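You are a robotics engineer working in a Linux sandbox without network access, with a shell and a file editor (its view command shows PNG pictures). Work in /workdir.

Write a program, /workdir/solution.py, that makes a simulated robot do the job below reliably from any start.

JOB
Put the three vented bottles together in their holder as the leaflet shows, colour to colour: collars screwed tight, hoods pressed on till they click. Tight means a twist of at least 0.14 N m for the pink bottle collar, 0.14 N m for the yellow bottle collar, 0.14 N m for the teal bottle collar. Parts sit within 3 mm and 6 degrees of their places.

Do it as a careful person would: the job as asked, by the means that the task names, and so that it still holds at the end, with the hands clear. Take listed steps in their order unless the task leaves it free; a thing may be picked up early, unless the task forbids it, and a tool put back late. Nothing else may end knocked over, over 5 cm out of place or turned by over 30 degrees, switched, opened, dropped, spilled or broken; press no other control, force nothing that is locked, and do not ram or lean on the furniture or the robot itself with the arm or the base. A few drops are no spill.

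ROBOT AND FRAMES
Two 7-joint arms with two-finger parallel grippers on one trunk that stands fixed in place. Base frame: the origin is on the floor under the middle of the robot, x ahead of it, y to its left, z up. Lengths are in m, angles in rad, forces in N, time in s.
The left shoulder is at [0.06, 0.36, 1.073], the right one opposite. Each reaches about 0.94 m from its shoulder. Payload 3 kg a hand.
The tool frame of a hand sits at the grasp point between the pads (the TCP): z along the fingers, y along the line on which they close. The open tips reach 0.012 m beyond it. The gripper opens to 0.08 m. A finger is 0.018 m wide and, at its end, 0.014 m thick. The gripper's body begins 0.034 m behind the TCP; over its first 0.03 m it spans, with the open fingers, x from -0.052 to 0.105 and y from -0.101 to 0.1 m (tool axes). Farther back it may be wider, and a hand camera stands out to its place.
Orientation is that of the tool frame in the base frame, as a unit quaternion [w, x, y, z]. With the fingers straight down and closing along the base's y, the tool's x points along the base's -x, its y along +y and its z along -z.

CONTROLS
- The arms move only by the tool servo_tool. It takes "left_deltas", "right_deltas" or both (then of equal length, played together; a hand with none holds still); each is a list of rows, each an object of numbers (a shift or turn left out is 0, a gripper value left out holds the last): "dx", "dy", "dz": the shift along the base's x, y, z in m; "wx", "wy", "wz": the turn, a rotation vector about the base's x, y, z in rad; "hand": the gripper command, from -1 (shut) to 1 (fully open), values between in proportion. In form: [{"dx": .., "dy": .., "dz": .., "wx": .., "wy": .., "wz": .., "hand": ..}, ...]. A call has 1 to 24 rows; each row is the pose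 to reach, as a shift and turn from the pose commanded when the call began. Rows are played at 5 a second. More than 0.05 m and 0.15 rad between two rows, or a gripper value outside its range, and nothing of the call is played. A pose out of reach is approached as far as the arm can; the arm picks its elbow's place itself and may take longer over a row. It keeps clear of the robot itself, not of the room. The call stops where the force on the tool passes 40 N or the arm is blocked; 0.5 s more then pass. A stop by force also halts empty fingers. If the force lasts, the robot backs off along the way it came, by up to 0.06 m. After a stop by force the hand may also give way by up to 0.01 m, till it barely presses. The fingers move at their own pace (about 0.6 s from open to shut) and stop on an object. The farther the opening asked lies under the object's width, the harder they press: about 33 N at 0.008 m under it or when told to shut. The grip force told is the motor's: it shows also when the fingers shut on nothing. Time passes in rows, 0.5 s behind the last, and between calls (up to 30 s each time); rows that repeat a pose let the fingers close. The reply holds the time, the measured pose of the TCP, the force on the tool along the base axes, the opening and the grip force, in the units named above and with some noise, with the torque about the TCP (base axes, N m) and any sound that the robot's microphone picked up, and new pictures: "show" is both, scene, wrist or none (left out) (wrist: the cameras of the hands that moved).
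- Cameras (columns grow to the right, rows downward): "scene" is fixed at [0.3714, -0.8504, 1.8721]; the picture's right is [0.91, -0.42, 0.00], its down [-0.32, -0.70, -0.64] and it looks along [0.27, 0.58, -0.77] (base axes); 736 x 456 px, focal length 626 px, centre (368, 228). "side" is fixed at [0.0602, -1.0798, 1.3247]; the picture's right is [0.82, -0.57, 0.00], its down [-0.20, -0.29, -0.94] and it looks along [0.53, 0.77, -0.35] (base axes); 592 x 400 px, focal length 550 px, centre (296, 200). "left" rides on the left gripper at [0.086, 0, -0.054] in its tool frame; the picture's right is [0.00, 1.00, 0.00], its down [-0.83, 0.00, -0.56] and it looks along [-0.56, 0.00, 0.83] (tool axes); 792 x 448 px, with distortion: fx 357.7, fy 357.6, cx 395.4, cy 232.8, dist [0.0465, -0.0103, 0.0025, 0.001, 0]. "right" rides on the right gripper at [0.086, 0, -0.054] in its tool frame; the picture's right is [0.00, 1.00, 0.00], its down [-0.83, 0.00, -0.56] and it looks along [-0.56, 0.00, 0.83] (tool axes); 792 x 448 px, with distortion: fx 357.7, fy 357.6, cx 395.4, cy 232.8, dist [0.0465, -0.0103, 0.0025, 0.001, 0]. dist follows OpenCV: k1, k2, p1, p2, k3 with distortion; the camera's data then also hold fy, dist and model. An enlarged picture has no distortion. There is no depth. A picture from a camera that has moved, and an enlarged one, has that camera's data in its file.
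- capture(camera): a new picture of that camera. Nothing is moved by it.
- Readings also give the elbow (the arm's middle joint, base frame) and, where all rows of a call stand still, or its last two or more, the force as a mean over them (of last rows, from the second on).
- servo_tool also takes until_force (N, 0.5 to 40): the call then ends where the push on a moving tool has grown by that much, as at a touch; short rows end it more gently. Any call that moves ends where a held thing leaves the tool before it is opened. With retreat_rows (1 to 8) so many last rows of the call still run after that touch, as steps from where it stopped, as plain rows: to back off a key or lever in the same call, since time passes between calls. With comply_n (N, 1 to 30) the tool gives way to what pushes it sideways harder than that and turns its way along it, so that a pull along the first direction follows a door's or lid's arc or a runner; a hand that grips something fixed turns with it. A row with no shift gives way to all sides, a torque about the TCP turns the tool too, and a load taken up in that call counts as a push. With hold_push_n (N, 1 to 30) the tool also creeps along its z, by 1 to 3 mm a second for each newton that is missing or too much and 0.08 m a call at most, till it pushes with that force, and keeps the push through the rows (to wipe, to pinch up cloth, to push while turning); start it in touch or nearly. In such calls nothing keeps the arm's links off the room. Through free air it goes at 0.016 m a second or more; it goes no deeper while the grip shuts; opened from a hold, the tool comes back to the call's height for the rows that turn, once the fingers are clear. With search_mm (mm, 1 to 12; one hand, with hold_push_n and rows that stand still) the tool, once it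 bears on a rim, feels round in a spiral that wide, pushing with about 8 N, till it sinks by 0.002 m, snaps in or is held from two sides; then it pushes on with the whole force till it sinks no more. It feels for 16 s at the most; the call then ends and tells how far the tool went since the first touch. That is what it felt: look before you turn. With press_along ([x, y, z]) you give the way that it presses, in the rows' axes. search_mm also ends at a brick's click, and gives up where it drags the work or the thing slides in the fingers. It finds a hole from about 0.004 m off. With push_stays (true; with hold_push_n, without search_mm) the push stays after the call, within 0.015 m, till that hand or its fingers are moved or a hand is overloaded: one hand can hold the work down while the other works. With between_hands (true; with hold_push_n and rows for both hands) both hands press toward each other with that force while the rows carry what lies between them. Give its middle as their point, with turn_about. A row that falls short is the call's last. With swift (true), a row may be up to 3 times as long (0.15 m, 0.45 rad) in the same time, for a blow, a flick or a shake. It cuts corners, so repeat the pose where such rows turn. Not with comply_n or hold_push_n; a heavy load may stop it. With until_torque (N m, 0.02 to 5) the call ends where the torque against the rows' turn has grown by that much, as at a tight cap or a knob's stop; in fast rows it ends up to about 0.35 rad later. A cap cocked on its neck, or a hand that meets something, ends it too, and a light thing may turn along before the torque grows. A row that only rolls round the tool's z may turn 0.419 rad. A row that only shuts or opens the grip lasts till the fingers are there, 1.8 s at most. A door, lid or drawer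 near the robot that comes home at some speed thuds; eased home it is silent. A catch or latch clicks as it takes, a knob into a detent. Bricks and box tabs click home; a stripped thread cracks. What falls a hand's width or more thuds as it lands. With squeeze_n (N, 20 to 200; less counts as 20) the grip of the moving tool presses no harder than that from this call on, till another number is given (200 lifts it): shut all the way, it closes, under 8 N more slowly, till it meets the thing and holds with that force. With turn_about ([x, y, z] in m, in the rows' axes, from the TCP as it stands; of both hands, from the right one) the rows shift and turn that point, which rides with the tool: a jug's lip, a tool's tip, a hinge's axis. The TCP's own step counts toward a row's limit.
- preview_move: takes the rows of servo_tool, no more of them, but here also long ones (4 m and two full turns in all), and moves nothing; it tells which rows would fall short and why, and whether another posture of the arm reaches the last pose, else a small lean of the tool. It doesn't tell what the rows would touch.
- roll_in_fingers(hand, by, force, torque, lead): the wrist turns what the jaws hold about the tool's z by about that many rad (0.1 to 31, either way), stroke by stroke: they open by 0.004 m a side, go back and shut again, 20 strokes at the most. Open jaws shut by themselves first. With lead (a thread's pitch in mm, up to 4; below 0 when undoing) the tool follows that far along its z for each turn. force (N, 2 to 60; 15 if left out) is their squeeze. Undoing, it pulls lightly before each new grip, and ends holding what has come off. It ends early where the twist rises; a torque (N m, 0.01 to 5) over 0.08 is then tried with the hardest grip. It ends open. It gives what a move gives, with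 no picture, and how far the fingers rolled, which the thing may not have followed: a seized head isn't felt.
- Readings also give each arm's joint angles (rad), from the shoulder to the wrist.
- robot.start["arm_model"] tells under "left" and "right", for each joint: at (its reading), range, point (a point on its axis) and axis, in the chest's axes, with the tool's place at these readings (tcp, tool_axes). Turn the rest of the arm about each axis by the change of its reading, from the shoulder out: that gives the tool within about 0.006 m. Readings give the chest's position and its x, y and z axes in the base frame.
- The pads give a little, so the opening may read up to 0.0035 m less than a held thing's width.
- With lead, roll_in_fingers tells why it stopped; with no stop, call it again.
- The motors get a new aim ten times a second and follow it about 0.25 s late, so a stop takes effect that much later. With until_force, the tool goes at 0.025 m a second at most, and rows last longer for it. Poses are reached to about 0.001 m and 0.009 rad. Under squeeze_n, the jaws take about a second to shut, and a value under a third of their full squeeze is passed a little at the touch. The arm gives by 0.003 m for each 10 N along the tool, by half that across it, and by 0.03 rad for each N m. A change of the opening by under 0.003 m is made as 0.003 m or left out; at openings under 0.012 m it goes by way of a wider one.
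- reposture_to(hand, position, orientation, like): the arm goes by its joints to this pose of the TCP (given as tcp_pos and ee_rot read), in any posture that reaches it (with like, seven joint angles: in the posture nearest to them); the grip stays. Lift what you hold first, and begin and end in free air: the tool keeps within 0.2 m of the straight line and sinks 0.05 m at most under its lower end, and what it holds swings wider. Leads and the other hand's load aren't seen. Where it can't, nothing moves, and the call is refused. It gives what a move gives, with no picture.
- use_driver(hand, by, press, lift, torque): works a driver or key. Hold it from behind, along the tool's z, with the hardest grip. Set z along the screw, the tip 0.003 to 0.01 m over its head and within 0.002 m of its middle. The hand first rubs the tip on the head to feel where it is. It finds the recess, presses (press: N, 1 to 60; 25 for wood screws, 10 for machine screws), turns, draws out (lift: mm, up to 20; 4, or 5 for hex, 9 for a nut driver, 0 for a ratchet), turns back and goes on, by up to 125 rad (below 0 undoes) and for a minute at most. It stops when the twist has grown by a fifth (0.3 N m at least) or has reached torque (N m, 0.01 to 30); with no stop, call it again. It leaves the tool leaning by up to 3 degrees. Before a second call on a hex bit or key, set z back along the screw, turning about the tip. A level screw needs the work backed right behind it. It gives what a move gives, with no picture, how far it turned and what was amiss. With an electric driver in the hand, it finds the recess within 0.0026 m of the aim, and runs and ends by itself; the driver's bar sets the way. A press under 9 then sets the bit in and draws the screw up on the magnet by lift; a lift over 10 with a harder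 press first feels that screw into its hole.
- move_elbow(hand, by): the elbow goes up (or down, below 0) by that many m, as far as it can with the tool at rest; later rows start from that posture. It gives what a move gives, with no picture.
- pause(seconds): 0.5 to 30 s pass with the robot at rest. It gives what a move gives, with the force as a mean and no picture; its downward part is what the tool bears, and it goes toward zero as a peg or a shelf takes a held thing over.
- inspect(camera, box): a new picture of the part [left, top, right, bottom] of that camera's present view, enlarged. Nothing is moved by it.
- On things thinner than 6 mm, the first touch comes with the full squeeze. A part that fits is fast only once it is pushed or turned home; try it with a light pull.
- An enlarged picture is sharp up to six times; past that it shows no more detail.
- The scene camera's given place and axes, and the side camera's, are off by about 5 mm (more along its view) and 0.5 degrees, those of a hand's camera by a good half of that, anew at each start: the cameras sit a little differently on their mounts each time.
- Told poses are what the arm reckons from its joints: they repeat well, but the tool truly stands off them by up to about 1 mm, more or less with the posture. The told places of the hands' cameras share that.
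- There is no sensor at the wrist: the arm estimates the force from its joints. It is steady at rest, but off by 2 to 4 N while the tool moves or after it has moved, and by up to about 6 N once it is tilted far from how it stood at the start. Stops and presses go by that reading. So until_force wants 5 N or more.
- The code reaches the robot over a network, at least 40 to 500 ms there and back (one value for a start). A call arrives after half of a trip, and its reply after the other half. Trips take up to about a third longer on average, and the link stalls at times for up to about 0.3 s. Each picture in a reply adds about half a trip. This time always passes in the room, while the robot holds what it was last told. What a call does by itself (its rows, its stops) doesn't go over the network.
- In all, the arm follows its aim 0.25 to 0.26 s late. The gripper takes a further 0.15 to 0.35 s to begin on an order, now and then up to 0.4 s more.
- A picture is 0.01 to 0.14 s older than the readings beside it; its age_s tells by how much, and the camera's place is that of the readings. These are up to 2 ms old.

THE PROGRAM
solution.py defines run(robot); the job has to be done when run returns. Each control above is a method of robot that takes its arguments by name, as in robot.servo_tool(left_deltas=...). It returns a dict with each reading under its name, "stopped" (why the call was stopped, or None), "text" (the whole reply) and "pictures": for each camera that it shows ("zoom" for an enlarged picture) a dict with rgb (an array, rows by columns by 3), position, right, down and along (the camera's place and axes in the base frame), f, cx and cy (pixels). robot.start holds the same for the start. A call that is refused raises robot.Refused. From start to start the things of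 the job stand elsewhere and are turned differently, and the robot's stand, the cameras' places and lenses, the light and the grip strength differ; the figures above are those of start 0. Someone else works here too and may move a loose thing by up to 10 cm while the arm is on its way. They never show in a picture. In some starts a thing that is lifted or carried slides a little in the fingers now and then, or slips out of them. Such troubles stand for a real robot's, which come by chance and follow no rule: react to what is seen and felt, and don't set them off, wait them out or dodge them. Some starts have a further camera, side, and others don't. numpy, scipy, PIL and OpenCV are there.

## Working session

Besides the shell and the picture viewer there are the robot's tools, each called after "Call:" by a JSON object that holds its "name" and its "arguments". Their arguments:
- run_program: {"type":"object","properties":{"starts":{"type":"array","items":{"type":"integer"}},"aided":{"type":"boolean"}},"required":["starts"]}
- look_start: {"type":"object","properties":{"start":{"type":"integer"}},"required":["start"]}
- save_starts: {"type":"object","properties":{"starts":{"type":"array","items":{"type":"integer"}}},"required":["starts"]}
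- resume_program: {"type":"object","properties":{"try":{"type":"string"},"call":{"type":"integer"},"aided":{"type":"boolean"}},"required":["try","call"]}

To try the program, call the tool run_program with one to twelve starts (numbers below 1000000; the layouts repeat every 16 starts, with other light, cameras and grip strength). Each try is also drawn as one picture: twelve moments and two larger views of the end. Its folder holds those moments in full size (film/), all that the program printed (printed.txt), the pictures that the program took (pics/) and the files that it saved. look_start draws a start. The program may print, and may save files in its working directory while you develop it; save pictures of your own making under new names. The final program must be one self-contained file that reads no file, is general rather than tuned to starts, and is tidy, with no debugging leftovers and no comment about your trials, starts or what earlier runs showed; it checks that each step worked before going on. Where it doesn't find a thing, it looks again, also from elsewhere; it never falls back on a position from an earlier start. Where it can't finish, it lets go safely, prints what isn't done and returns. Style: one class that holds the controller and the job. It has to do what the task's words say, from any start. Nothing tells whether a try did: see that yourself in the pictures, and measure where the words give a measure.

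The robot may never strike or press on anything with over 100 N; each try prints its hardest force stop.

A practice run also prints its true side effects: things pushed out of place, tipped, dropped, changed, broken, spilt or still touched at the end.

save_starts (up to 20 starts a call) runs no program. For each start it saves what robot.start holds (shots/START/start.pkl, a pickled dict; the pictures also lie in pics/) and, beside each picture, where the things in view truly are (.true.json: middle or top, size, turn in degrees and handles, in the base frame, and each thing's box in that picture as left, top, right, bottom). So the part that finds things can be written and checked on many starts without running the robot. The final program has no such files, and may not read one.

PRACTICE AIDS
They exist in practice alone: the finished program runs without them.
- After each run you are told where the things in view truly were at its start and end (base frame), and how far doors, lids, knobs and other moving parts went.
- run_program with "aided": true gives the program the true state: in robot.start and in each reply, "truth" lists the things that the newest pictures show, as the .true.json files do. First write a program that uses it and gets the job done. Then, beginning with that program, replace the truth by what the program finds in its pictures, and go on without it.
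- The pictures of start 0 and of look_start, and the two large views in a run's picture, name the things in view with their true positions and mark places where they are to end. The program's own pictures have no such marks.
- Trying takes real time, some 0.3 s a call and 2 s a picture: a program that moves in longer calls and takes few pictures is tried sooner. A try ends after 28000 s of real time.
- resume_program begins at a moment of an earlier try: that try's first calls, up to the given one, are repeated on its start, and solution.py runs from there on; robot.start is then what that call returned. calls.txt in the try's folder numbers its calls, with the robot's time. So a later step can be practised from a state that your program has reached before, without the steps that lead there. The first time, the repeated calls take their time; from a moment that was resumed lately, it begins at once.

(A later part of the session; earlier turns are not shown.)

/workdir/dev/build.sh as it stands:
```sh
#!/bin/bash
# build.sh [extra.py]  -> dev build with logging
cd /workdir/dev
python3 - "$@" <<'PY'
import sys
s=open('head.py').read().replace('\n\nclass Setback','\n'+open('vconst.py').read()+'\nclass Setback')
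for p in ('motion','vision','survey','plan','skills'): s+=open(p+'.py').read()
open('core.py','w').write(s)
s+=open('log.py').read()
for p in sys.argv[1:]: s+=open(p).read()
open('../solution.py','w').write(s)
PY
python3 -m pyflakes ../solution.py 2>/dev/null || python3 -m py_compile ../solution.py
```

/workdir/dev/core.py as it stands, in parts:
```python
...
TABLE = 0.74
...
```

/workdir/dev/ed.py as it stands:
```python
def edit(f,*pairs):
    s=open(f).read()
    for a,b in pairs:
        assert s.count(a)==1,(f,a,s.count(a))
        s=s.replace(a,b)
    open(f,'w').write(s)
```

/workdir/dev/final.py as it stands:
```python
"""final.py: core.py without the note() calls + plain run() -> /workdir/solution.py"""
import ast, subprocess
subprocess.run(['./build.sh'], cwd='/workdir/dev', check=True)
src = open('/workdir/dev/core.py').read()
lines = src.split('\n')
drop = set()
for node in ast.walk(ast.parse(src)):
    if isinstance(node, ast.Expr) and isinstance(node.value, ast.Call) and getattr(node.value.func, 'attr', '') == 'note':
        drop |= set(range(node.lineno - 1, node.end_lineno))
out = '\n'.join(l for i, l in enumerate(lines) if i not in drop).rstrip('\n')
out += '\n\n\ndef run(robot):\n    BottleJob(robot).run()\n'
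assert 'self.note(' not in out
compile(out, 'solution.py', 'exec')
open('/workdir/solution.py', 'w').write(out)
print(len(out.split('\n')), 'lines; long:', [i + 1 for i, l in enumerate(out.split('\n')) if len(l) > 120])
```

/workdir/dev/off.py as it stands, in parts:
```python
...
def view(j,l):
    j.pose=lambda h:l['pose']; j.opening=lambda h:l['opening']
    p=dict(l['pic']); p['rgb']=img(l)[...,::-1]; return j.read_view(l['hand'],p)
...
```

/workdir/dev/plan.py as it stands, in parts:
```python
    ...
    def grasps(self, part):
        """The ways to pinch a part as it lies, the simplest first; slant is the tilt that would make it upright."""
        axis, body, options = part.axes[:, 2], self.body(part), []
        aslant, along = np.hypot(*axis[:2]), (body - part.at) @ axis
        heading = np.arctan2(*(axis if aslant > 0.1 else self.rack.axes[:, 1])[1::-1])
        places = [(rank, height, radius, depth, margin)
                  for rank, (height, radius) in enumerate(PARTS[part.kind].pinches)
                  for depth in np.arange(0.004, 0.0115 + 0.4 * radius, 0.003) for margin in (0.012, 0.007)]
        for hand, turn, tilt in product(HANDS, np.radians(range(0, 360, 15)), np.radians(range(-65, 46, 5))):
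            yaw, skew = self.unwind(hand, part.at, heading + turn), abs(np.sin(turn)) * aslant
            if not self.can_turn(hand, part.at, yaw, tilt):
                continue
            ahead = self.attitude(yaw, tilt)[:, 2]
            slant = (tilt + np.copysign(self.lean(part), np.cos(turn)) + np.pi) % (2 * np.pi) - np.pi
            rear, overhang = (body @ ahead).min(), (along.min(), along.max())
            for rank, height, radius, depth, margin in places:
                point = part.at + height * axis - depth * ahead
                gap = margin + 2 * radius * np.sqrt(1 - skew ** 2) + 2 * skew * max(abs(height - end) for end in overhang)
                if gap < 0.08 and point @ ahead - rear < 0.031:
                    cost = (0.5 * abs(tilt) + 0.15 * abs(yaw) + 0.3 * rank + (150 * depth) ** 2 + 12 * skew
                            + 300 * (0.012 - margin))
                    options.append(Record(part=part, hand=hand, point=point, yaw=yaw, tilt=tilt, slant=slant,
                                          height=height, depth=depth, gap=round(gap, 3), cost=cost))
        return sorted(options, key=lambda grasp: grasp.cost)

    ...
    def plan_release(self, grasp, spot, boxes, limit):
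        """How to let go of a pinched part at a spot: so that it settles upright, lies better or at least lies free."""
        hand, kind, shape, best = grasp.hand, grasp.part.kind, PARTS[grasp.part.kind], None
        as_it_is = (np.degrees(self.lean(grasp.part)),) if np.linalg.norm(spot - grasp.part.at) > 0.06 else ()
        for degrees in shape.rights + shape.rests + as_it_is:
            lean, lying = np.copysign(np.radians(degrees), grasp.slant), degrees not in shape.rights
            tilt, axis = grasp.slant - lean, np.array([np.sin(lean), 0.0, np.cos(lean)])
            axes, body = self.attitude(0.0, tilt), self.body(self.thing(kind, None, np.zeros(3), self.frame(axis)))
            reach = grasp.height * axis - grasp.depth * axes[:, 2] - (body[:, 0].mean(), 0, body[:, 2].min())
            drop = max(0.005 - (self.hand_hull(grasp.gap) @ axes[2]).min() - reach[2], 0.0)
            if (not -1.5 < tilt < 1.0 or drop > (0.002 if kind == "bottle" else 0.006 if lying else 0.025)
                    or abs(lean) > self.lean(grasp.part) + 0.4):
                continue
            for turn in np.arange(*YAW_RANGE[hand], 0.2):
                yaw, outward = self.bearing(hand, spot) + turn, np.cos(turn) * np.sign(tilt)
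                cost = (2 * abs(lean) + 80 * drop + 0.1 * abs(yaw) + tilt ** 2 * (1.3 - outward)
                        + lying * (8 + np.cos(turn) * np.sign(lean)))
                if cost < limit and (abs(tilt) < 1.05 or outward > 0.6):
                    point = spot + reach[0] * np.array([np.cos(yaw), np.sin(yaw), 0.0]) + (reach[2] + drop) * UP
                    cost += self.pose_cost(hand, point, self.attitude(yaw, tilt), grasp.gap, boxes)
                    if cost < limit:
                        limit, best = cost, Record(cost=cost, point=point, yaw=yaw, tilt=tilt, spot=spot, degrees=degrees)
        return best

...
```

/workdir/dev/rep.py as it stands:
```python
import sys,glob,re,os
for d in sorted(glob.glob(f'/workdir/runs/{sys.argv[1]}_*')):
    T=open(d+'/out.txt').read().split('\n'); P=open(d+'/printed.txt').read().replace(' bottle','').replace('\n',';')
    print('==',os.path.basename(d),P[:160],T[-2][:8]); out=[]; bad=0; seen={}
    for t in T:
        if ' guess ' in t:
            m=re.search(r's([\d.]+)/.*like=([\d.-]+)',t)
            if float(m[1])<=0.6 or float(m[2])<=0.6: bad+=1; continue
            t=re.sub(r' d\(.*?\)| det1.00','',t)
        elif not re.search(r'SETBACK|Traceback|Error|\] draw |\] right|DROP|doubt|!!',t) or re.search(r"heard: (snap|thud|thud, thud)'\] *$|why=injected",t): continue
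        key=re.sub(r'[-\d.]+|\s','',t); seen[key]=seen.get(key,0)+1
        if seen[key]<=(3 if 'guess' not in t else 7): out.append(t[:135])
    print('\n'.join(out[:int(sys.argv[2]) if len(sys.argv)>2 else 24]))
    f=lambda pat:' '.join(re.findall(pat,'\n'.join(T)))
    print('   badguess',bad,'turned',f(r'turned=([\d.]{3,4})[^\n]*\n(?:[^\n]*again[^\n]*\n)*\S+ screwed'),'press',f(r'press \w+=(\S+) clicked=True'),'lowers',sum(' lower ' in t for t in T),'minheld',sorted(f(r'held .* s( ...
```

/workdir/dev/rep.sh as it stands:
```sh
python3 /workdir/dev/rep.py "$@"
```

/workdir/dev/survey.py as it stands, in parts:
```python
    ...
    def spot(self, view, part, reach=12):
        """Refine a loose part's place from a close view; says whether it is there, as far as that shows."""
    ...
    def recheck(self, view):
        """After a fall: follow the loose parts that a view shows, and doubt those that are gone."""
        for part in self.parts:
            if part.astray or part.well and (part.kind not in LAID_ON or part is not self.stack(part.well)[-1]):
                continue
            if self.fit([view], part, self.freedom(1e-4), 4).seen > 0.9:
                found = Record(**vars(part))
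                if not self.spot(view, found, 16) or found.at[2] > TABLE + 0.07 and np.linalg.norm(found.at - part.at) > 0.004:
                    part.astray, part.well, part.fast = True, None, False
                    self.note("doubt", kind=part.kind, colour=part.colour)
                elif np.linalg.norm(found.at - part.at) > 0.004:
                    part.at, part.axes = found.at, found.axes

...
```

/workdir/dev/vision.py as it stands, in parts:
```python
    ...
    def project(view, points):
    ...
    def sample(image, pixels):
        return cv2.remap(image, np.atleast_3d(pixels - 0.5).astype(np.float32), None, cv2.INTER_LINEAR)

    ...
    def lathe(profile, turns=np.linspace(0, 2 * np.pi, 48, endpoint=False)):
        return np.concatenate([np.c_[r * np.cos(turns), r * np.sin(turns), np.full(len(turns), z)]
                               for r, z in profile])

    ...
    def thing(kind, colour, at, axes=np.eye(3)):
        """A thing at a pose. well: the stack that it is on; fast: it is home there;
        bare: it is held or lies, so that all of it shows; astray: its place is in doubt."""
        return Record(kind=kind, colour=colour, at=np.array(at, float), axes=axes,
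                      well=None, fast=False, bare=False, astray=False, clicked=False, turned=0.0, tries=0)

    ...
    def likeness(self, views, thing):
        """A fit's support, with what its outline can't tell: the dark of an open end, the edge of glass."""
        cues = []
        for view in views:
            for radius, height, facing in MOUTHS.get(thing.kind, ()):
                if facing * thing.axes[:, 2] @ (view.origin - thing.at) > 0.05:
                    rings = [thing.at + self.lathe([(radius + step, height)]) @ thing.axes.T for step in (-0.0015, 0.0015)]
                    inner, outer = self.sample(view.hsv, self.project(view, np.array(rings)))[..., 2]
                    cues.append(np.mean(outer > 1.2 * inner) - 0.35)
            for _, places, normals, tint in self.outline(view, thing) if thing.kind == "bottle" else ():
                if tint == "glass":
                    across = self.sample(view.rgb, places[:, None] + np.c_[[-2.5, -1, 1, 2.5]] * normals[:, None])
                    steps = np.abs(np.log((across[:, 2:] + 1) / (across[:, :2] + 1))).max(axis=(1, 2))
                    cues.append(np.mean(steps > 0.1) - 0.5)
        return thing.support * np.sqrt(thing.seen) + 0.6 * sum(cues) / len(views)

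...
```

```bash
cd /workdir/dev; python3 - <<'EOF'
from ed import edit
edit('vision.py',
('''                    rings = [thing.at + self.lathe([(radius + step, height)]) @ thing.axes.T for step in (-0.0015, 0.0015)]
                    inner, outer = self.sample(view.hsv, self.project(view, np.array(rings)))[..., 2]
''','''                    rings = np.array([self.lathe([(radius + step, height)]) for step in (-0.0015, 0.0015)])
                    inner, outer = self.sample(view.hsv, self.project(view, thing.at + rings @ thing.axes.T))[..., 2]
'''))
edit('survey.py',
('''                if not self.spot(view, found, 16) or found.at[2] > TABLE + 0.07 and np.linalg.norm(found.at - part.at) > 0.004:
''','''                there = self.spot(view, found, 16)
                moved = np.linalg.norm(found.at - part.at) > 0.004
                if not there or moved and found.at[2] > TABLE + 0.07:
'''),
('''                elif np.linalg.norm(found.at - part.at) > 0.004:
''','''                elif moved:
'''))
edit('plan.py',
('''                gap = margin + 2 * radius * np.sqrt(1 - skew ** 2) + 2 * skew * max(abs(height - end) for end in overhang)
''','''                gap = margin + 2 * radius * np.sqrt(1 - skew ** 2) + 2 * skew * max(abs(height - end) for end in ends)
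'''),
('rear, overhang = (body','rear, ends = (body'),
('''                        limit, best = cost, Record(cost=cost, point=point, yaw=yaw, tilt=tilt, spot=spot, degrees=degrees)
''','''                        limit = cost
                        best = Record(cost=cost, point=point, yaw=yaw, tilt=tilt, spot=spot, degrees=degrees)
'''))
EOF
python3 final.py
```

```text
1596 lines; long: []
```

```bash
cd /workdir/dev; ./build.sh; ls -la ../solution.py; df -h /workdir | tail -1; du -sh /workdir/runs
```

```text
-rw-r--r-- 1 agent agent 95430 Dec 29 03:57 ../solution.py
/dev/vda        252G  2.8G   79G   4% /
1.3G	/workdir/runs
```

Call:
{"name": "run_program", "arguments": {"starts": [38,39,40,41,42,43,44,45,46,47], "aided": true}}

```text
start 38: the program ran to its end; ended at 734 s after 448 calls; force stops 0; side effects: none; picture: runs/032_start38/film.png
truly, at the start (base frame, m): bamboo bottle holder middle [0.677, 0.007, 0.758], turned -90.0 degrees; pink vented bottle middle [0.646, 0.247, 0.787], turned -90.0 degrees; blue vent tube middle [0.561, -0.218, 0.78], turned -90.0 degrees; latex teat middle [0.561, -0.293, 0.761], turned -90.0 degrees; yellow vented bottle middle [0.731, 0.247, 0.787], turned -90.0 degrees; blue vent tube middle [0.646, -0.218, 0.78], turned -90.0 degrees; latex teat middle [0.646, -0.293, 0.761], turned -90.0 degrees; teal vented bottle middle [0.561, 0.247, 0.787], turned -90.0 degrees; blue vent tube middle [0.731, -0.218, 0.78], turned -90.0 degrees; latex teat middle [0.731, -0.293, 0.761], turned -90.0 degrees; pink bottle collar middle [0.731, -0.371, 0.755], turned -135.0 degrees; pink bottle hood middle [0.731, 0.34, 0.762], turned -135.0 degrees; yellow bottle collar middle [0.561, -0.371,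 0.755], turned -135.0 degrees; yellow bottle hood middle [0.646, 0.34, 0.762], turned -135.0 degrees; teal bottle collar middle [0.646, -0.371, 0.755], turned -135.0 degrees; teal bottle hood middle [0.561, 0.34, 0.762], turned -135.0 degrees
truly, at the end (base frame, m): bamboo bottle holder middle [0.678, 0.006, 0.758], turned -90.0 degrees; pink vented bottle middle [0.69, 0.096, 0.791], turned -102.0 degrees; blue vent tube middle [0.69, 0.096, 0.816], turned -102.0 degrees; latex teat middle [0.69, 0.097, 0.853], turned -108.0 degrees; yellow vented bottle middle [0.689, 0.006, 0.791], turned -110.0 degrees; blue vent tube middle [0.689, 0.007, 0.816], turned -105.0 degrees; latex teat middle [0.689, 0.007, 0.853], turned -118.0 degrees; teal vented bottle middle [0.689, -0.084, 0.791], turned -104.0 degrees; blue vent tube middle [0.689, -0.084, 0.816], turned -103.0 degrees; latex teat middle [0.689, -0.084, 0.853], turned -99.0 degrees; pink bottle collar middle [0.69, 0.096, 0.836], turned 89.0 degrees; pink bottle hood middle [0.69, 0.096, 0.859], turned -94.0 degrees; yellow bottle collar middle [0.689, 0.006, 0.836], turned -26.0 degrees; yellow bottle hood middle [0.689, 0.006, 0.859], turned -97.0 degrees; teal bottle collar middle [0.689, -0.084, 0.836], turned -28.0 degrees; teal bottle hood middle [0.689, -0.084, 0.859], turned -94.0 degrees
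pink bottle: done
yellow bottle: done
teal bottle: done

start 39: the program ran to its end; ended at 760 s after 496 calls; force stops 0; side effects: none; picture: runs/032_start39/film.png
truly, at the start (base frame, m): bamboo bottle holder middle [0.641, 0.043, 0.758], turned -90.0 degrees; pink vented bottle middle [0.61, 0.283, 0.787], turned -90.0 degrees; blue vent tube middle [0.525, -0.183, 0.78], turned -90.0 degrees; latex teat middle [0.525, -0.258, 0.761], turned -90.0 degrees; yellow vented bottle middle [0.695, 0.283, 0.787], turned -90.0 degrees; blue vent tube middle [0.61, -0.183, 0.78], turned -90.0 degrees; latex teat middle [0.61, -0.258, 0.761], turned -90.0 degrees; teal vented bottle middle [0.525, 0.282, 0.787], turned -90.0 degrees; blue vent tube middle [0.695, -0.183, 0.78], turned -90.0 degrees; latex teat middle [0.695, -0.258, 0.761], turned -90.0 degrees; pink bottle collar middle [0.695, -0.336, 0.755], turned -135.0 degrees; pink bottle hood middle [0.695, 0.376, 0.762], turned -135.0 degrees; yellow bottle collar middle [0.525, -0.336, 0.755], turned -135.0 degrees; yellow bottle hood middle [0.61, 0.376, 0.762], turned -135.0 degrees; teal bottle collar middle [0.61, -0.336, 0.755], turned -135.0 degrees; teal bottle hood middle [0.525, 0.375, 0.762], turned -135.0 degrees
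truly, at the end (base frame, m): bamboo bottle holder middle [0.641, 0.042, 0.758], turned -90.0 degrees; pink vented bottle middle [0.652, 0.132, 0.791], turned -135.0 degrees; blue vent tube middle [0.652, -0.048, 0.816], turned -110.0 degrees; yellow vented bottle middle [0.652, 0.042, 0.791], turned -158.0 degrees; blue vent tube middle [0.652, 0.042, 0.816], turned -158.0 degrees; latex teat middle [0.653, 0.132, 0.853], turned -150.0 degrees; teal vented bottle middle [0.653, -0.048, 0.791], turned -107.0 degrees; blue vent tube middle [0.653, 0.132, 0.816], turned -149.0 degrees; latex teat middle [0.653, -0.048, 0.853], turned -97.0 degrees; pink bottle collar middle [0.652, 0.132, 0.836], turned -124.0 degrees; pink bottle hood middle [0.652, 0.132, 0.859], turned -176.0 degrees; yellow bottle collar middle [0.652, 0.042, 0.836], turned -148.0 degrees; yellow bottle hood middle [0.652, 0.042, 0.859], turned -90.0 degrees; teal bottle collar middle [0.653, -0.048, 0.836], turned -28.0 degrees; teal bottle hood middle [0.653, -0.048, 0.859], turned -91.0 degrees; grey bottle tray middle [0.61, 0.328, 0.747], turned -90.0 degrees
pink bottle: done
yellow bottle: done
teal bottle: done

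start 40: the program ran to its end; ended at 829 s after 510 calls; force stops 0; side effects: none; picture: runs/032_start40/film.png
truly, at the start (base frame, m): bamboo bottle holder middle [0.747, 0.144, 0.758], turned -88.0 degrees; pink vented bottle middle [0.716, 0.388, 0.787], turned -90.0 degrees; blue vent tube middle [0.631, -0.077, 0.78], turned -90.0 degrees; latex teat middle [0.631, -0.152, 0.761], turned -90.0 degrees; yellow vented bottle middle [0.801, 0.388, 0.787], turned -90.0 degrees; blue vent tube middle [0.716, -0.077, 0.78], turned -90.0 degrees; latex teat middle [0.716, -0.152, 0.761], turned -90.0 degrees; teal vented bottle middle [0.631, 0.388, 0.787], turned -90.0 degrees; blue vent tube middle [0.801, -0.077, 0.78], turned -90.0 degrees; latex teat middle [0.801, -0.152, 0.761], turned -90.0 degrees; pink bottle collar middle [0.801, -0.23, 0.755], turned -135.0 degrees; pink bottle hood middle [0.801, 0.481, 0.762], turned -135.0 degrees; yellow bottle collar middle [0.631, -0.23, 0.755], turned -135.0 degrees; yellow bottle hood middle [0.716, 0.481, 0.762], turned -135.0 degrees; teal bottle collar middle [0.716, -0.23, 0.755], turned -135.0 degrees; teal bottle hood middle [0.631, 0.481, 0.762], turned -135.0 degrees
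truly, at the end (base frame, m): bamboo bottle holder middle [0.748, 0.143, 0.758], turned -88.0 degrees; pink vented bottle middle [0.756, 0.234, 0.791], turned -113.0 degrees; blue vent tube middle [0.759, 0.143, 0.816], turned -114.0 degrees; latex teat middle [0.756, 0.234, 0.853], turned -104.0 degrees; yellow vented bottle middle [0.759, 0.144, 0.791], turned -120.0 degrees; blue vent tube middle [0.756, 0.234, 0.816], turned -109.0 degrees; latex teat middle [0.762, 0.054, 0.853], turned -138.0 degrees; teal vented bottle middle [0.762, 0.054, 0.791], turned -146.0 degrees; blue vent tube middle [0.762, 0.054, 0.816], turned -140.0 degrees; latex teat middle [0.759, 0.144, 0.853], turned -104.0 degrees; pink bottle collar middle [0.756, 0.234, 0.836], turned 83.0 degrees; pink bottle hood middle [0.756, 0.234, 0.859], turned -92.0 degrees; yellow bottle collar middle [0.759, 0.144, 0.836], turned 83.0 degrees; yellow bottle hood middle [0.759, 0.144, 0.859], turned -94.0 degrees; teal bottle collar middle [0.762, 0.054, 0.836], turned -67.0 degrees; teal bottle hood middle [0.762, 0.054, 0.859], turned -180.0 degrees
pink bottle: done
yellow bottle: done
teal bottle: done

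start 41: the program ran to its end; ended at 956 s after 525 calls; force stops 1, the hardest at 40 N; side effects: none; picture: runs/032_start41/film.png
truly, at the start (base frame, m): bamboo bottle holder middle [0.641, 0.042, 0.758], turned -90.0 degrees; pink vented bottle middle [0.61, 0.282, 0.787], turned -90.0 degrees; blue vent tube middle [0.525, -0.183, 0.78], turned -90.0 degrees; latex teat middle [0.525, -0.258, 0.761], turned -90.0 degrees; yellow vented bottle middle [0.695, 0.282, 0.787], turned -90.0 degrees; blue vent tube middle [0.61, -0.183, 0.78], turned -90.0 degrees; latex teat middle [0.61, -0.258, 0.761], turned -90.0 degrees; teal vented bottle middle [0.525, 0.282, 0.787], turned -90.0 degrees; blue vent tube middle [0.695, -0.183, 0.78], turned -90.0 degrees; latex teat middle [0.695, -0.258, 0.761], turned -90.0 degrees; pink bottle collar middle [0.695, -0.336, 0.755], turned -135.0 degrees; pink bottle hood middle [0.695, 0.375, 0.762], turned -135.0 degrees; yellow bottle collar middle [0.525, -0.336, 0.755], turned -135.0 degrees; yellow bottle hood middle [0.61, 0.375, 0.762], turned -135.0 degrees; teal bottle collar middle [0.61, -0.336, 0.755], turned -135.0 degrees; teal bottle hood middle [0.525, 0.375, 0.762], turned -135.0 degrees
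truly, at the end (base frame, m): bamboo bottle holder middle [0.641, 0.042, 0.758], turned -90.0 degrees; pink vented bottle middle [0.652, 0.132, 0.791], turned -89.0 degrees; blue vent tube middle [0.652, -0.048, 0.816], turned -103.0 degrees; latex teat middle [0.652, 0.132, 0.853], turned -108.0 degrees; yellow vented bottle middle [0.653, 0.042, 0.791], turned -100.0 degrees; blue vent tube middle [0.653, 0.042, 0.816], turned -100.0 degrees; latex teat middle [0.652, -0.048, 0.853], turned 174.0 degrees; teal vented bottle middle [0.653, -0.048, 0.791], turned -110.0 degrees; blue vent tube middle [0.652, 0.132, 0.816], turned -92.0 degrees; latex teat middle [0.653, 0.043, 0.853], turned -61.0 degrees; pink bottle collar middle [0.652, 0.132, 0.836], turned 109.0 degrees; pink bottle hood middle [0.652, 0.132, 0.859], turned -175.0 degrees; yellow bottle collar middle [0.653, 0.042, 0.836], turned -17.0 degrees; yellow bottle hood middle [0.653, 0.042, 0.859], turned -90.0 degrees; teal bottle collar middle [0.653, -0.048, 0.836], turned -37.0 degrees; teal bottle hood middle [0.652, -0.048, 0.859], turned -91.0 degrees
pink bottle: done
yellow bottle: done
teal bottle: done

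start 42: the program ran to its end; ended at 844 s after 574 calls; force stops 0; side effects: none; picture: runs/032_start42/film.png
truly, at the start (base frame, m): bamboo bottle holder middle [0.782, -0.028, 0.758], turned -90.0 degrees; pink vented bottle middle [0.755, 0.209, 0.787], turned -93.0 degrees; blue vent tube middle [0.667, -0.254, 0.78], turned -90.0 degrees; latex teat middle [0.667, -0.329, 0.761], turned -90.0 degrees; yellow vented bottle middle [0.84, 0.205, 0.787], turned -93.0 degrees; blue vent tube middle [0.752, -0.254, 0.78], turned -90.0 degrees; latex teat middle [0.752, -0.329, 0.761], turned -90.0 degrees; teal vented bottle middle [0.67, 0.214, 0.787], turned -93.0 degrees; blue vent tube middle [0.837, -0.254, 0.78], turned -90.0 degrees; latex teat middle [0.837, -0.329, 0.761], turned -90.0 degrees; pink bottle collar middle [0.837, -0.407, 0.755], turned -135.0 degrees; pink bottle hood middle [0.844, 0.298, 0.762], turned -138.0 degrees; yellow bottle collar middle [0.667, -0.407, 0.755], turned -135.0 degrees; yellow bottle hood middle [0.76, 0.302, 0.762], turned -138.0 degrees; teal bottle collar middle [0.752, -0.407, 0.755], turned -135.0 degrees; teal bottle hood middle [0.675, 0.307, 0.762], turned -138.0 degrees
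truly, at the end (base frame, m): bamboo bottle holder middle [0.783, -0.028, 0.758], turned -90.0 degrees; pink vented bottle middle [0.794, 0.062, 0.791], turned 52.0 degrees; blue vent tube middle [0.794, -0.029, 0.816], turned -101.0 degrees; latex teat middle [0.795, -0.119, 0.853], turned 102.0 degrees; yellow vented bottle middle [0.795, -0.029, 0.791], turned -127.0 degrees; blue vent tube middle [0.794, -0.118, 0.816], turned 109.0 degrees; latex teat middle [0.795, 0.063, 0.853], turned 68.0 degrees; teal vented bottle middle [0.794, -0.118, 0.791], turned 67.0 degrees; blue vent tube middle [0.794, 0.062, 0.816], turned 77.0 degrees; latex teat middle [0.794, -0.029, 0.853], turned -107.0 degrees; pink bottle collar middle [0.794, 0.062, 0.836], turned -165.0 degrees; pink bottle hood middle [0.794, 0.062, 0.859], turned -92.0 degrees; yellow bottle collar middle [0.795, -0.029, 0.836], turned 85.0 degrees; yellow bottle hood middle [0.795, -0.029, 0.859], turned 167.0 degrees; teal bottle collar middle [0.794, -0.118, 0.836], turned -175.0 degrees; teal bottle hood middle [0.794, -0.118, 0.859], turned -179.0 degrees
pink bottle: done
yellow bottle: done
teal bottle: done

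start 43: the program ran to its end; ended at 800 s after 480 calls; force stops 0; side effects: none; picture: runs/032_start43/film.png
truly, at the start (base frame, m): bamboo bottle holder middle [0.641, 0.113, 0.758], turned -90.0 degrees; pink vented bottle middle [0.61, 0.353, 0.787], turned -90.0 degrees; blue vent tube middle [0.525, -0.112, 0.78], turned -90.0 degrees; latex teat middle [0.525, -0.187, 0.761], turned -90.0 degrees; yellow vented bottle middle [0.695, 0.353, 0.787], turned -90.0 degrees; blue vent tube middle [0.61, -0.112, 0.78], turned -90.0 degrees; latex teat middle [0.61, -0.187, 0.761], turned -90.0 degrees; teal vented bottle middle [0.525, 0.353, 0.787], turned -90.0 degrees; blue vent tube middle [0.695, -0.112, 0.78], turned -90.0 degrees; latex teat middle [0.695, -0.187, 0.761], turned -90.0 degrees; pink bottle collar middle [0.695, -0.265, 0.755], turned -135.0 degrees; pink bottle hood middle [0.695, 0.446, 0.762], turned -135.0 degrees; yellow bottle collar middle [0.525, -0.265, 0.755], turned -135.0 degrees; yellow bottle hood middle [0.61, 0.446, 0.762], turned -135.0 degrees; teal bottle collar middle [0.61, -0.265, 0.755], turned -135.0 degrees; teal bottle hood middle [0.525, 0.446, 0.762], turned -135.0 degrees
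truly, at the end (base frame, m): bamboo bottle holder middle [0.641, 0.113, 0.758], turned -90.0 degrees; pink vented bottle middle [0.653, 0.203, 0.791], turned 99.0 degrees; blue vent tube middle [0.652, 0.113, 0.816], turned -108.0 degrees; latex teat middle [0.653, 0.203, 0.853], turned 85.0 degrees; yellow vented bottle middle [0.653, 0.113, 0.791], turned -107.0 degrees; blue vent tube middle [0.653, 0.203, 0.816], turned 99.0 degrees; latex teat middle [0.653, 0.112, 0.853], turned -118.0 degrees; teal vented bottle middle [0.652, 0.023, 0.791], turned -163.0 degrees; blue vent tube middle [0.652, 0.023, 0.816], turned -162.0 degrees; latex teat middle [0.652, 0.023, 0.853], turned -148.0 degrees; pink bottle collar middle [0.653, 0.203, 0.836], turned -94.0 degrees; pink bottle hood middle [0.653, 0.203, 0.859], turned -175.0 degrees; yellow bottle collar middle [0.653, 0.113, 0.836], turned 96.0 degrees; yellow bottle hood middle [0.653, 0.113, 0.859], turned -92.0 degrees; teal bottle collar middle [0.652, 0.023, 0.836], turned -86.0 degrees; teal bottle hood middle [0.652, 0.023, 0.859], turned 179.0 degrees
pink bottle: done
yellow bottle: done
teal bottle: done

start 44: the program ran to its end; ended at 795 s after 460 calls; force stops 0; side effects: none; picture: runs/032_start44/film.png
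truly, at the start (base frame, m): bamboo bottle holder middle [0.711, 0.043, 0.758], turned -90.0 degrees; pink vented bottle middle [0.681, 0.283, 0.787], turned -90.0 degrees; blue vent tube middle [0.596, -0.183, 0.78], turned -90.0 degrees; latex teat middle [0.596, -0.258, 0.761], turned -90.0 degrees; yellow vented bottle middle [0.766, 0.283, 0.787], turned -90.0 degrees; blue vent tube middle [0.681, -0.183, 0.78], turned -90.0 degrees; latex teat middle [0.681, -0.258, 0.761], turned -90.0 degrees; teal vented bottle middle [0.596, 0.283, 0.787], turned -90.0 degrees; blue vent tube middle [0.766, -0.183, 0.78], turned -90.0 degrees; latex teat middle [0.766, -0.258, 0.761], turned -90.0 degrees; pink bottle collar middle [0.766, -0.336, 0.755], turned -135.0 degrees; pink bottle hood middle [0.766, 0.376, 0.762], turned -135.0 degrees; yellow bottle collar middle [0.596, -0.336, 0.755], turned -135.0 degrees; yellow bottle hood middle [0.681, 0.376, 0.762], turned -135.0 degrees; teal bottle collar middle [0.681, -0.336, 0.755], turned -135.0 degrees; teal bottle hood middle [0.596, 0.376, 0.762], turned -135.0 degrees
truly, at the end (base frame, m): bamboo bottle holder middle [0.712, 0.042, 0.758], turned -90.0 degrees; pink vented bottle middle [0.724, 0.132, 0.791], turned 177.0 degrees; blue vent tube middle [0.724, 0.132, 0.816], turned -170.0 degrees; latex teat middle [0.723, -0.048, 0.853], turned -109.0 degrees; yellow vented bottle middle [0.724, 0.042, 0.791], turned -103.0 degrees; blue vent tube middle [0.724, 0.042, 0.816], turned -100.0 degrees; latex teat middle [0.724, 0.042, 0.853], turned -86.0 degrees; teal vented bottle middle [0.724, -0.048, 0.791], turned -126.0 degrees; blue vent tube middle [0.723, -0.048, 0.816], turned -121.0 degrees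; latex teat middle [0.724, 0.132, 0.853], turned -170.0 degrees; pink bottle collar middle [0.724, 0.132, 0.836], turned -162.0 degrees; pink bottle hood middle [0.724, 0.132, 0.859], turned -180.0 degrees; yellow bottle collar middle [0.724, 0.042, 0.836], turned 93.0 degrees; yellow bottle hood middle [0.724, 0.042, 0.859], turned -93.0 degrees; teal bottle collar middle [0.724, -0.048, 0.836], turned -52.0 degrees; teal bottle hood middle [0.724, -0.048, 0.859], turned -87.0 degrees
pink bottle: done
yellow bottle: done
teal bottle: done

start 45: the program ran to its end; ended at 758 s after 503 calls; force stops 0; side effects: none; picture: runs/032_start45/film.png
truly, at the start (base frame, m): bamboo bottle holder middle [0.747, 0.078, 0.758], turned -90.0 degrees; pink vented bottle middle [0.716, 0.318, 0.787], turned -90.0 degrees; blue vent tube middle [0.631, -0.148, 0.78], turned -90.0 degrees; latex teat middle [0.631, -0.223, 0.761], turned -90.0 degrees; yellow vented bottle middle [0.801, 0.318, 0.787], turned -90.0 degrees; blue vent tube middle [0.716, -0.148, 0.78], turned -90.0 degrees; latex teat middle [0.716, -0.223, 0.761], turned -90.0 degrees; teal vented bottle middle [0.631, 0.318, 0.787], turned -90.0 degrees; blue vent tube middle [0.801, -0.148, 0.78], turned -90.0 degrees; latex teat middle [0.801, -0.223, 0.761], turned -90.0 degrees; pink bottle collar middle [0.801, -0.301, 0.755], turned -135.0 degrees; pink bottle hood middle [0.801, 0.411, 0.762], turned -135.0 degrees; yellow bottle collar middle [0.631, -0.301, 0.755], turned -135.0 degrees; yellow bottle hood middle [0.716, 0.411, 0.762], turned -135.0 degrees; teal bottle collar middle [0.716, -0.301, 0.755], turned -135.0 degrees; teal bottle hood middle [0.631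, 0.411, 0.762], turned -135.0 degrees
truly, at the end (base frame, m): bamboo bottle holder middle [0.748, 0.078, 0.758], turned -90.0 degrees; pink vented bottle middle [0.76, 0.168, 0.791], turned -154.0 degrees; blue vent tube middle [0.76, 0.168, 0.816], turned -151.0 degrees; latex teat middle [0.76, 0.168, 0.853], turned -115.0 degrees; yellow vented bottle middle [0.76, 0.077, 0.791], turned -102.0 degrees; blue vent tube middle [0.76, 0.077, 0.816], turned -77.0 degrees; latex teat middle [0.759, -0.013, 0.853], turned 3.0 degrees; teal vented bottle middle [0.76, -0.013, 0.791], turned -3.0 degrees; blue vent tube middle [0.759, -0.013, 0.816], turned 7.0 degrees; latex teat middle [0.76, 0.077, 0.853], turned -81.0 degrees; pink bottle collar middle [0.76, 0.168, 0.836], turned -71.0 degrees; pink bottle hood middle [0.76, 0.168, 0.859], turned -91.0 degrees; yellow bottle collar middle [0.76, 0.077, 0.836], turned 99.0 degrees; yellow bottle hood middle [0.76, 0.077, 0.859], turned -179.0 degrees; teal bottle collar middle [0.76, -0.013, 0.836], turned 74.0 degrees; teal bottle hood middle [0.76, -0.013, 0.859], turned -180.0 degrees
pink bottle: done
yellow bottle: done
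teal bottle: done

start 46: the program ran to its end; ended at 841 s after 459 calls; force stops 0; side effects: none; picture: runs/032_start46/film.png
truly, at the start (base frame, m): bamboo bottle holder middle [0.747, 0.007, 0.758], turned -90.0 degrees; pink vented bottle middle [0.716, 0.247, 0.787], turned -90.0 degrees; blue vent tube middle [0.631, -0.218, 0.78], turned -90.0 degrees; latex teat middle [0.631, -0.293, 0.761], turned -90.0 degrees; yellow vented bottle middle [0.801, 0.247, 0.787], turned -90.0 degrees; blue vent tube middle [0.716, -0.218, 0.78], turned -90.0 degrees; latex teat middle [0.716, -0.293, 0.761], turned -90.0 degrees; teal vented bottle middle [0.631, 0.247, 0.787], turned -90.0 degrees; blue vent tube middle [0.801, -0.218, 0.78], turned -90.0 degrees; latex teat middle [0.801, -0.293, 0.761], turned -90.0 degrees; pink bottle collar middle [0.801, -0.371, 0.755], turned -135.0 degrees; pink bottle hood middle [0.801, 0.34, 0.762], turned -135.0 degrees; yellow bottle collar middle [0.631, -0.371, 0.755], turned -135.0 degrees; yellow bottle hood middle [0.716, 0.34, 0.762], turned -135.0 degrees; teal bottle collar middle [0.716, -0.371, 0.755], turned -135.0 degrees; teal bottle hood middle [0.631, 0.34, 0.762], turned -135.0 degrees
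truly, at the end (base frame, m): bamboo bottle holder middle [0.747, 0.007, 0.758], turned -90.0 degrees; pink vented bottle middle [0.759, 0.097, 0.791], turned -92.0 degrees; blue vent tube middle [0.758, 0.097, 0.816], turned -61.0 degrees; latex teat middle [0.758, 0.097, 0.853], turned -76.0 degrees; yellow vented bottle middle [0.759, 0.007, 0.791], turned -102.0 degrees; blue vent tube middle [0.758, -0.083, 0.816], turned -129.0 degrees; latex teat middle [0.758, -0.083, 0.853], turned -121.0 degrees; teal vented bottle middle [0.758, -0.083, 0.791], turned -143.0 degrees; blue vent tube middle [0.759, 0.007, 0.816], turned -103.0 degrees; latex teat middle [0.759, 0.008, 0.853], turned -113.0 degrees; pink bottle collar middle [0.759, 0.097, 0.836], turned 36.0 degrees; pink bottle hood middle [0.759, 0.097, 0.859], turned -131.0 degrees; yellow bottle collar middle [0.759, 0.007, 0.836], turned -22.0 degrees; yellow bottle hood middle [0.759, 0.007, 0.859], turned -91.0 degrees; teal bottle collar middle [0.758, -0.083, 0.836], turned -49.0 degrees; teal bottle hood middle [0.758, -0.083, 0.859], turned -102.0 degrees
pink bottle: done
yellow bottle: done
teal bottle: done

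start 47: the program ran to its end; ended at 654 s after 451 calls; force stops 0; side effects: none; picture: runs/032_start47/film.png
truly, at the start (base frame, m): bamboo bottle holder middle [0.641, 0.043, 0.758], turned -90.0 degrees; pink vented bottle middle [0.61, 0.283, 0.787], turned -90.0 degrees; blue vent tube middle [0.525, -0.183, 0.78], turned -90.0 degrees; latex teat middle [0.525, -0.258, 0.761], turned -90.0 degrees; yellow vented bottle middle [0.695, 0.283, 0.787], turned -90.0 degrees; blue vent tube middle [0.61, -0.183, 0.78], turned -90.0 degrees; latex teat middle [0.61, -0.258, 0.761], turned -90.0 degrees; teal vented bottle middle [0.525, 0.282, 0.787], turned -90.0 degrees; blue vent tube middle [0.695, -0.183, 0.78], turned -90.0 degrees; latex teat middle [0.695, -0.258, 0.761], turned -90.0 degrees; pink bottle collar middle [0.695, -0.336, 0.755], turned -135.0 degrees; pink bottle hood middle [0.695, 0.376, 0.762], turned -135.0 degrees; yellow bottle collar middle [0.525, -0.336, 0.755], turned -135.0 degrees; yellow bottle hood middle [0.61, 0.376, 0.762], turned -135.0 degrees; teal bottle collar middle [0.61, -0.336, 0.755], turned -135.0 degrees; teal bottle hood middle [0.525, 0.375, 0.762], turned -135.0 degrees
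truly, at the end (base frame, m): bamboo bottle holder middle [0.641, 0.042, 0.758], turned -90.0 degrees; pink vented bottle middle [0.652, 0.132, 0.791], turned -136.0 degrees; blue vent tube middle [0.653, -0.048, 0.816], turned -125.0 degrees; latex teat middle [0.653, -0.048, 0.853], turned -136.0 degrees; yellow vented bottle middle [0.653, 0.042, 0.791], turned -102.0 degrees; blue vent tube middle [0.652, 0.132, 0.816], turned -139.0 degrees; latex teat middle [0.652, 0.132, 0.853], turned -133.0 degrees; teal vented bottle middle [0.653, -0.048, 0.791], turned -132.0 degrees; blue vent tube middle [0.653, 0.042, 0.816], turned -104.0 degrees; latex teat middle [0.652, 0.042, 0.853], turned -94.0 degrees; pink bottle collar middle [0.652, 0.132, 0.836], turned -54.0 degrees; pink bottle hood middle [0.652, 0.132, 0.859], turned -176.0 degrees; yellow bottle collar middle [0.653, 0.042, 0.836], turned -13.0 degrees; yellow bottle hood middle [0.653, 0.042, 0.859], turned -177.0 degrees; teal bottle collar middle [0.653, -0.048, 0.836], turned -55.0 degrees; teal bottle hood middle [0.653, -0.048, 0.859], turned -178.0 degrees
pink bottle: done
yellow bottle: done
teal bottle: done
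```

```bash
cd /workdir/dev; ./rep.sh 032 12
```

```text
== 032_start38 pink: done;yellow: done;teal: done; cpu 20.8

   badguess 0 turned 9.71 9.77 9.65 press 23 23 30 lowers 15 minheld ['0.62', '0.64']
== 032_start39 pink: done;yellow: done;teal: done; cpu 33.5
[98] SETBACK why=it did not stay as it was put
[225] SETBACK why=it did not stay as it was put
[237] guess lean0.368 s0.74/1.00 err(0.1 -1.1 0.8) tt21 at=[ 0.6501 -0.0495  0.843 ] like=0.7391
[282] right None teat left c0.6 yaw0.25 tilt0.26 h0.031 d0.004 -> 0 yaw0.03 tilt-0.11 z0.775
[310] SETBACK why=the jaws missed it
   badguess 0 turned 9.67 10.6 10.2 press 30 30 30 lowers 15 minheld ['0.58', '0.69']
== 032_start40 pink: done;yellow: done;teal: done; cpu 27.7
[107] SETBACK why=it is not where it was
[116] guess lean0.000 s0.80/1.00 err(-0.4 0.7 0.0) tt0 at=[0.6716 0.4357 0.744 ] like=1.3629
   badguess 0 turned 10.5 9.84 9.81 press 23 30 30 lowers 17 minheld ['0.53', '0.56']
== 032_start41 pink: done;yellow: done;teal: done; cpu 85.3
[266] SETBACK why=it is not where it was
[307] guess lean0.000 s0.95/0.55 err(-1.0 -0.8 0.0) tt0 at=[ 0.576  -0.1918  0.744 ] like=0.7048
[335] draw None teat right c5.9 yaw-1.57 tilt-0.96 h0.018 d0.007 (0.1 -27.7 1.2)
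[392] guess lean0.000 s0.93/0.81 err(-0.2 -0.0 0.0) tt0 at=[ 0.5758 -0.22    0.744 ] like=0.8373
[392] draw None teat right c1.6 yaw-1.57 tilt-0.61 h0.031 d0.004 (0.0 -18.0 2.0)
[418] !! right [0.5753, -0.2221, 0.7793] 0.0118 [] stopped in row 1 (right hand): the held thing left the tool; the commanded pose is n
[439] guess lean0.000 s0.89/0.78 err(-0.3 -1.0 0.0) tt0 at=[ 0.5747 -0.217   0.744 ] like=0.7874
[439] draw None teat right c1.8 yaw-1.57 tilt-0.70 h0.031 d0.004 (0.0 -20.1 2.0)
[461] !! right [0.5751, -0.2197, 0.7791] 0.0129 [] stopped in row 1 (right hand): the force on the tool passed its limit at 40 N (the r
[488] guess lean0.000 s0.89/1.00 err(-1.1 -0.1 0.0) tt0 at=[ 0.5749 -0.2361  0.744 ] like=0.8852
   badguess 4 turned 9.73 9.34 9.62 press 23 23 23 lowers 15 minheld ['0.64', '0.69']
== 032_start42 pink: done;yellow: done;teal: done; cpu 32.2
[69] SETBACK why=it is not where it was
[77] guess lean0.000 s0.74/1.00 err(0.4 0.2 0.0) tt0 at=[0.7694 0.2362 0.744 ] like=1.3373
[91] !! left [0.777, 0.1464, 0.9345] 0.0084 ['heard: thud'] stopped in row 6 (left hand): the held thing left the tool; the commanded p
[91] SETBACK why=stopped in row 6 (left hand): the held thing left the tool; the commanded pose is now the 
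[100] guess lean0.000 s0.74/1.00 err(0.6 0.5 0.0) tt0 at=[0.7736 0.1965 0.744 ] like=1.3052
[576] SETBACK why=stopped in row 8 (right hand): the force on the tool changed by as much as was asked; the 
[585] guess lean0.000 s0.93/1.00 err(0.6 -2.0 -0.2) tt0 at=[ 0.8366 -0.414   0.744 ] like=1.3194
   badguess 0 turned 12.2 9.99 13.0 press 30 30 23 lowers 16 minheld ['0.49', '0.61']
== 032_start43 pink: done;yellow: done;teal: done; cpu 22.3

   badguess 0 turned 10.5 9.54 12.4 press 30 30 30 lowers 15 minheld ['0.63', '0.67']
== 032_start44 pink: done;yellow: done;teal: done; cpu 20.9

   badguess 0 turned 10.1 9.62 11.1 press 30 30 30 lowers 15 minheld ['0.46', '0.50']
== 032_start45 pink: done;yellow: done;teal: done; cpu 23.7

   badguess 0 turned 14.2 9.54 10.6 press 30 23 23 lowers 16 minheld ['0.55', '0.60']
== 032_start46 pink: done;yellow: done;teal: done; cpu 22.8
[724] SETBACK why=it is not where it was
[734] guess lean0.000 s1.00/1.00 err(-0.3 -0.0 0.0) tt0 at=[0.7937 0.268  0.744 ] like=1.0
   badguess 0 turned 9.93 9.60 9.29 press 23 16 23 lowers 15 minheld ['0.52', '0.53']
== 032_start47 pink: done;yellow: done;teal: done; cpu 21.1

   badguess 0 turned 10.1 9.50 10.2 press 23 23 23 lowers 15 minheld ['0.67', '0.69']
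```

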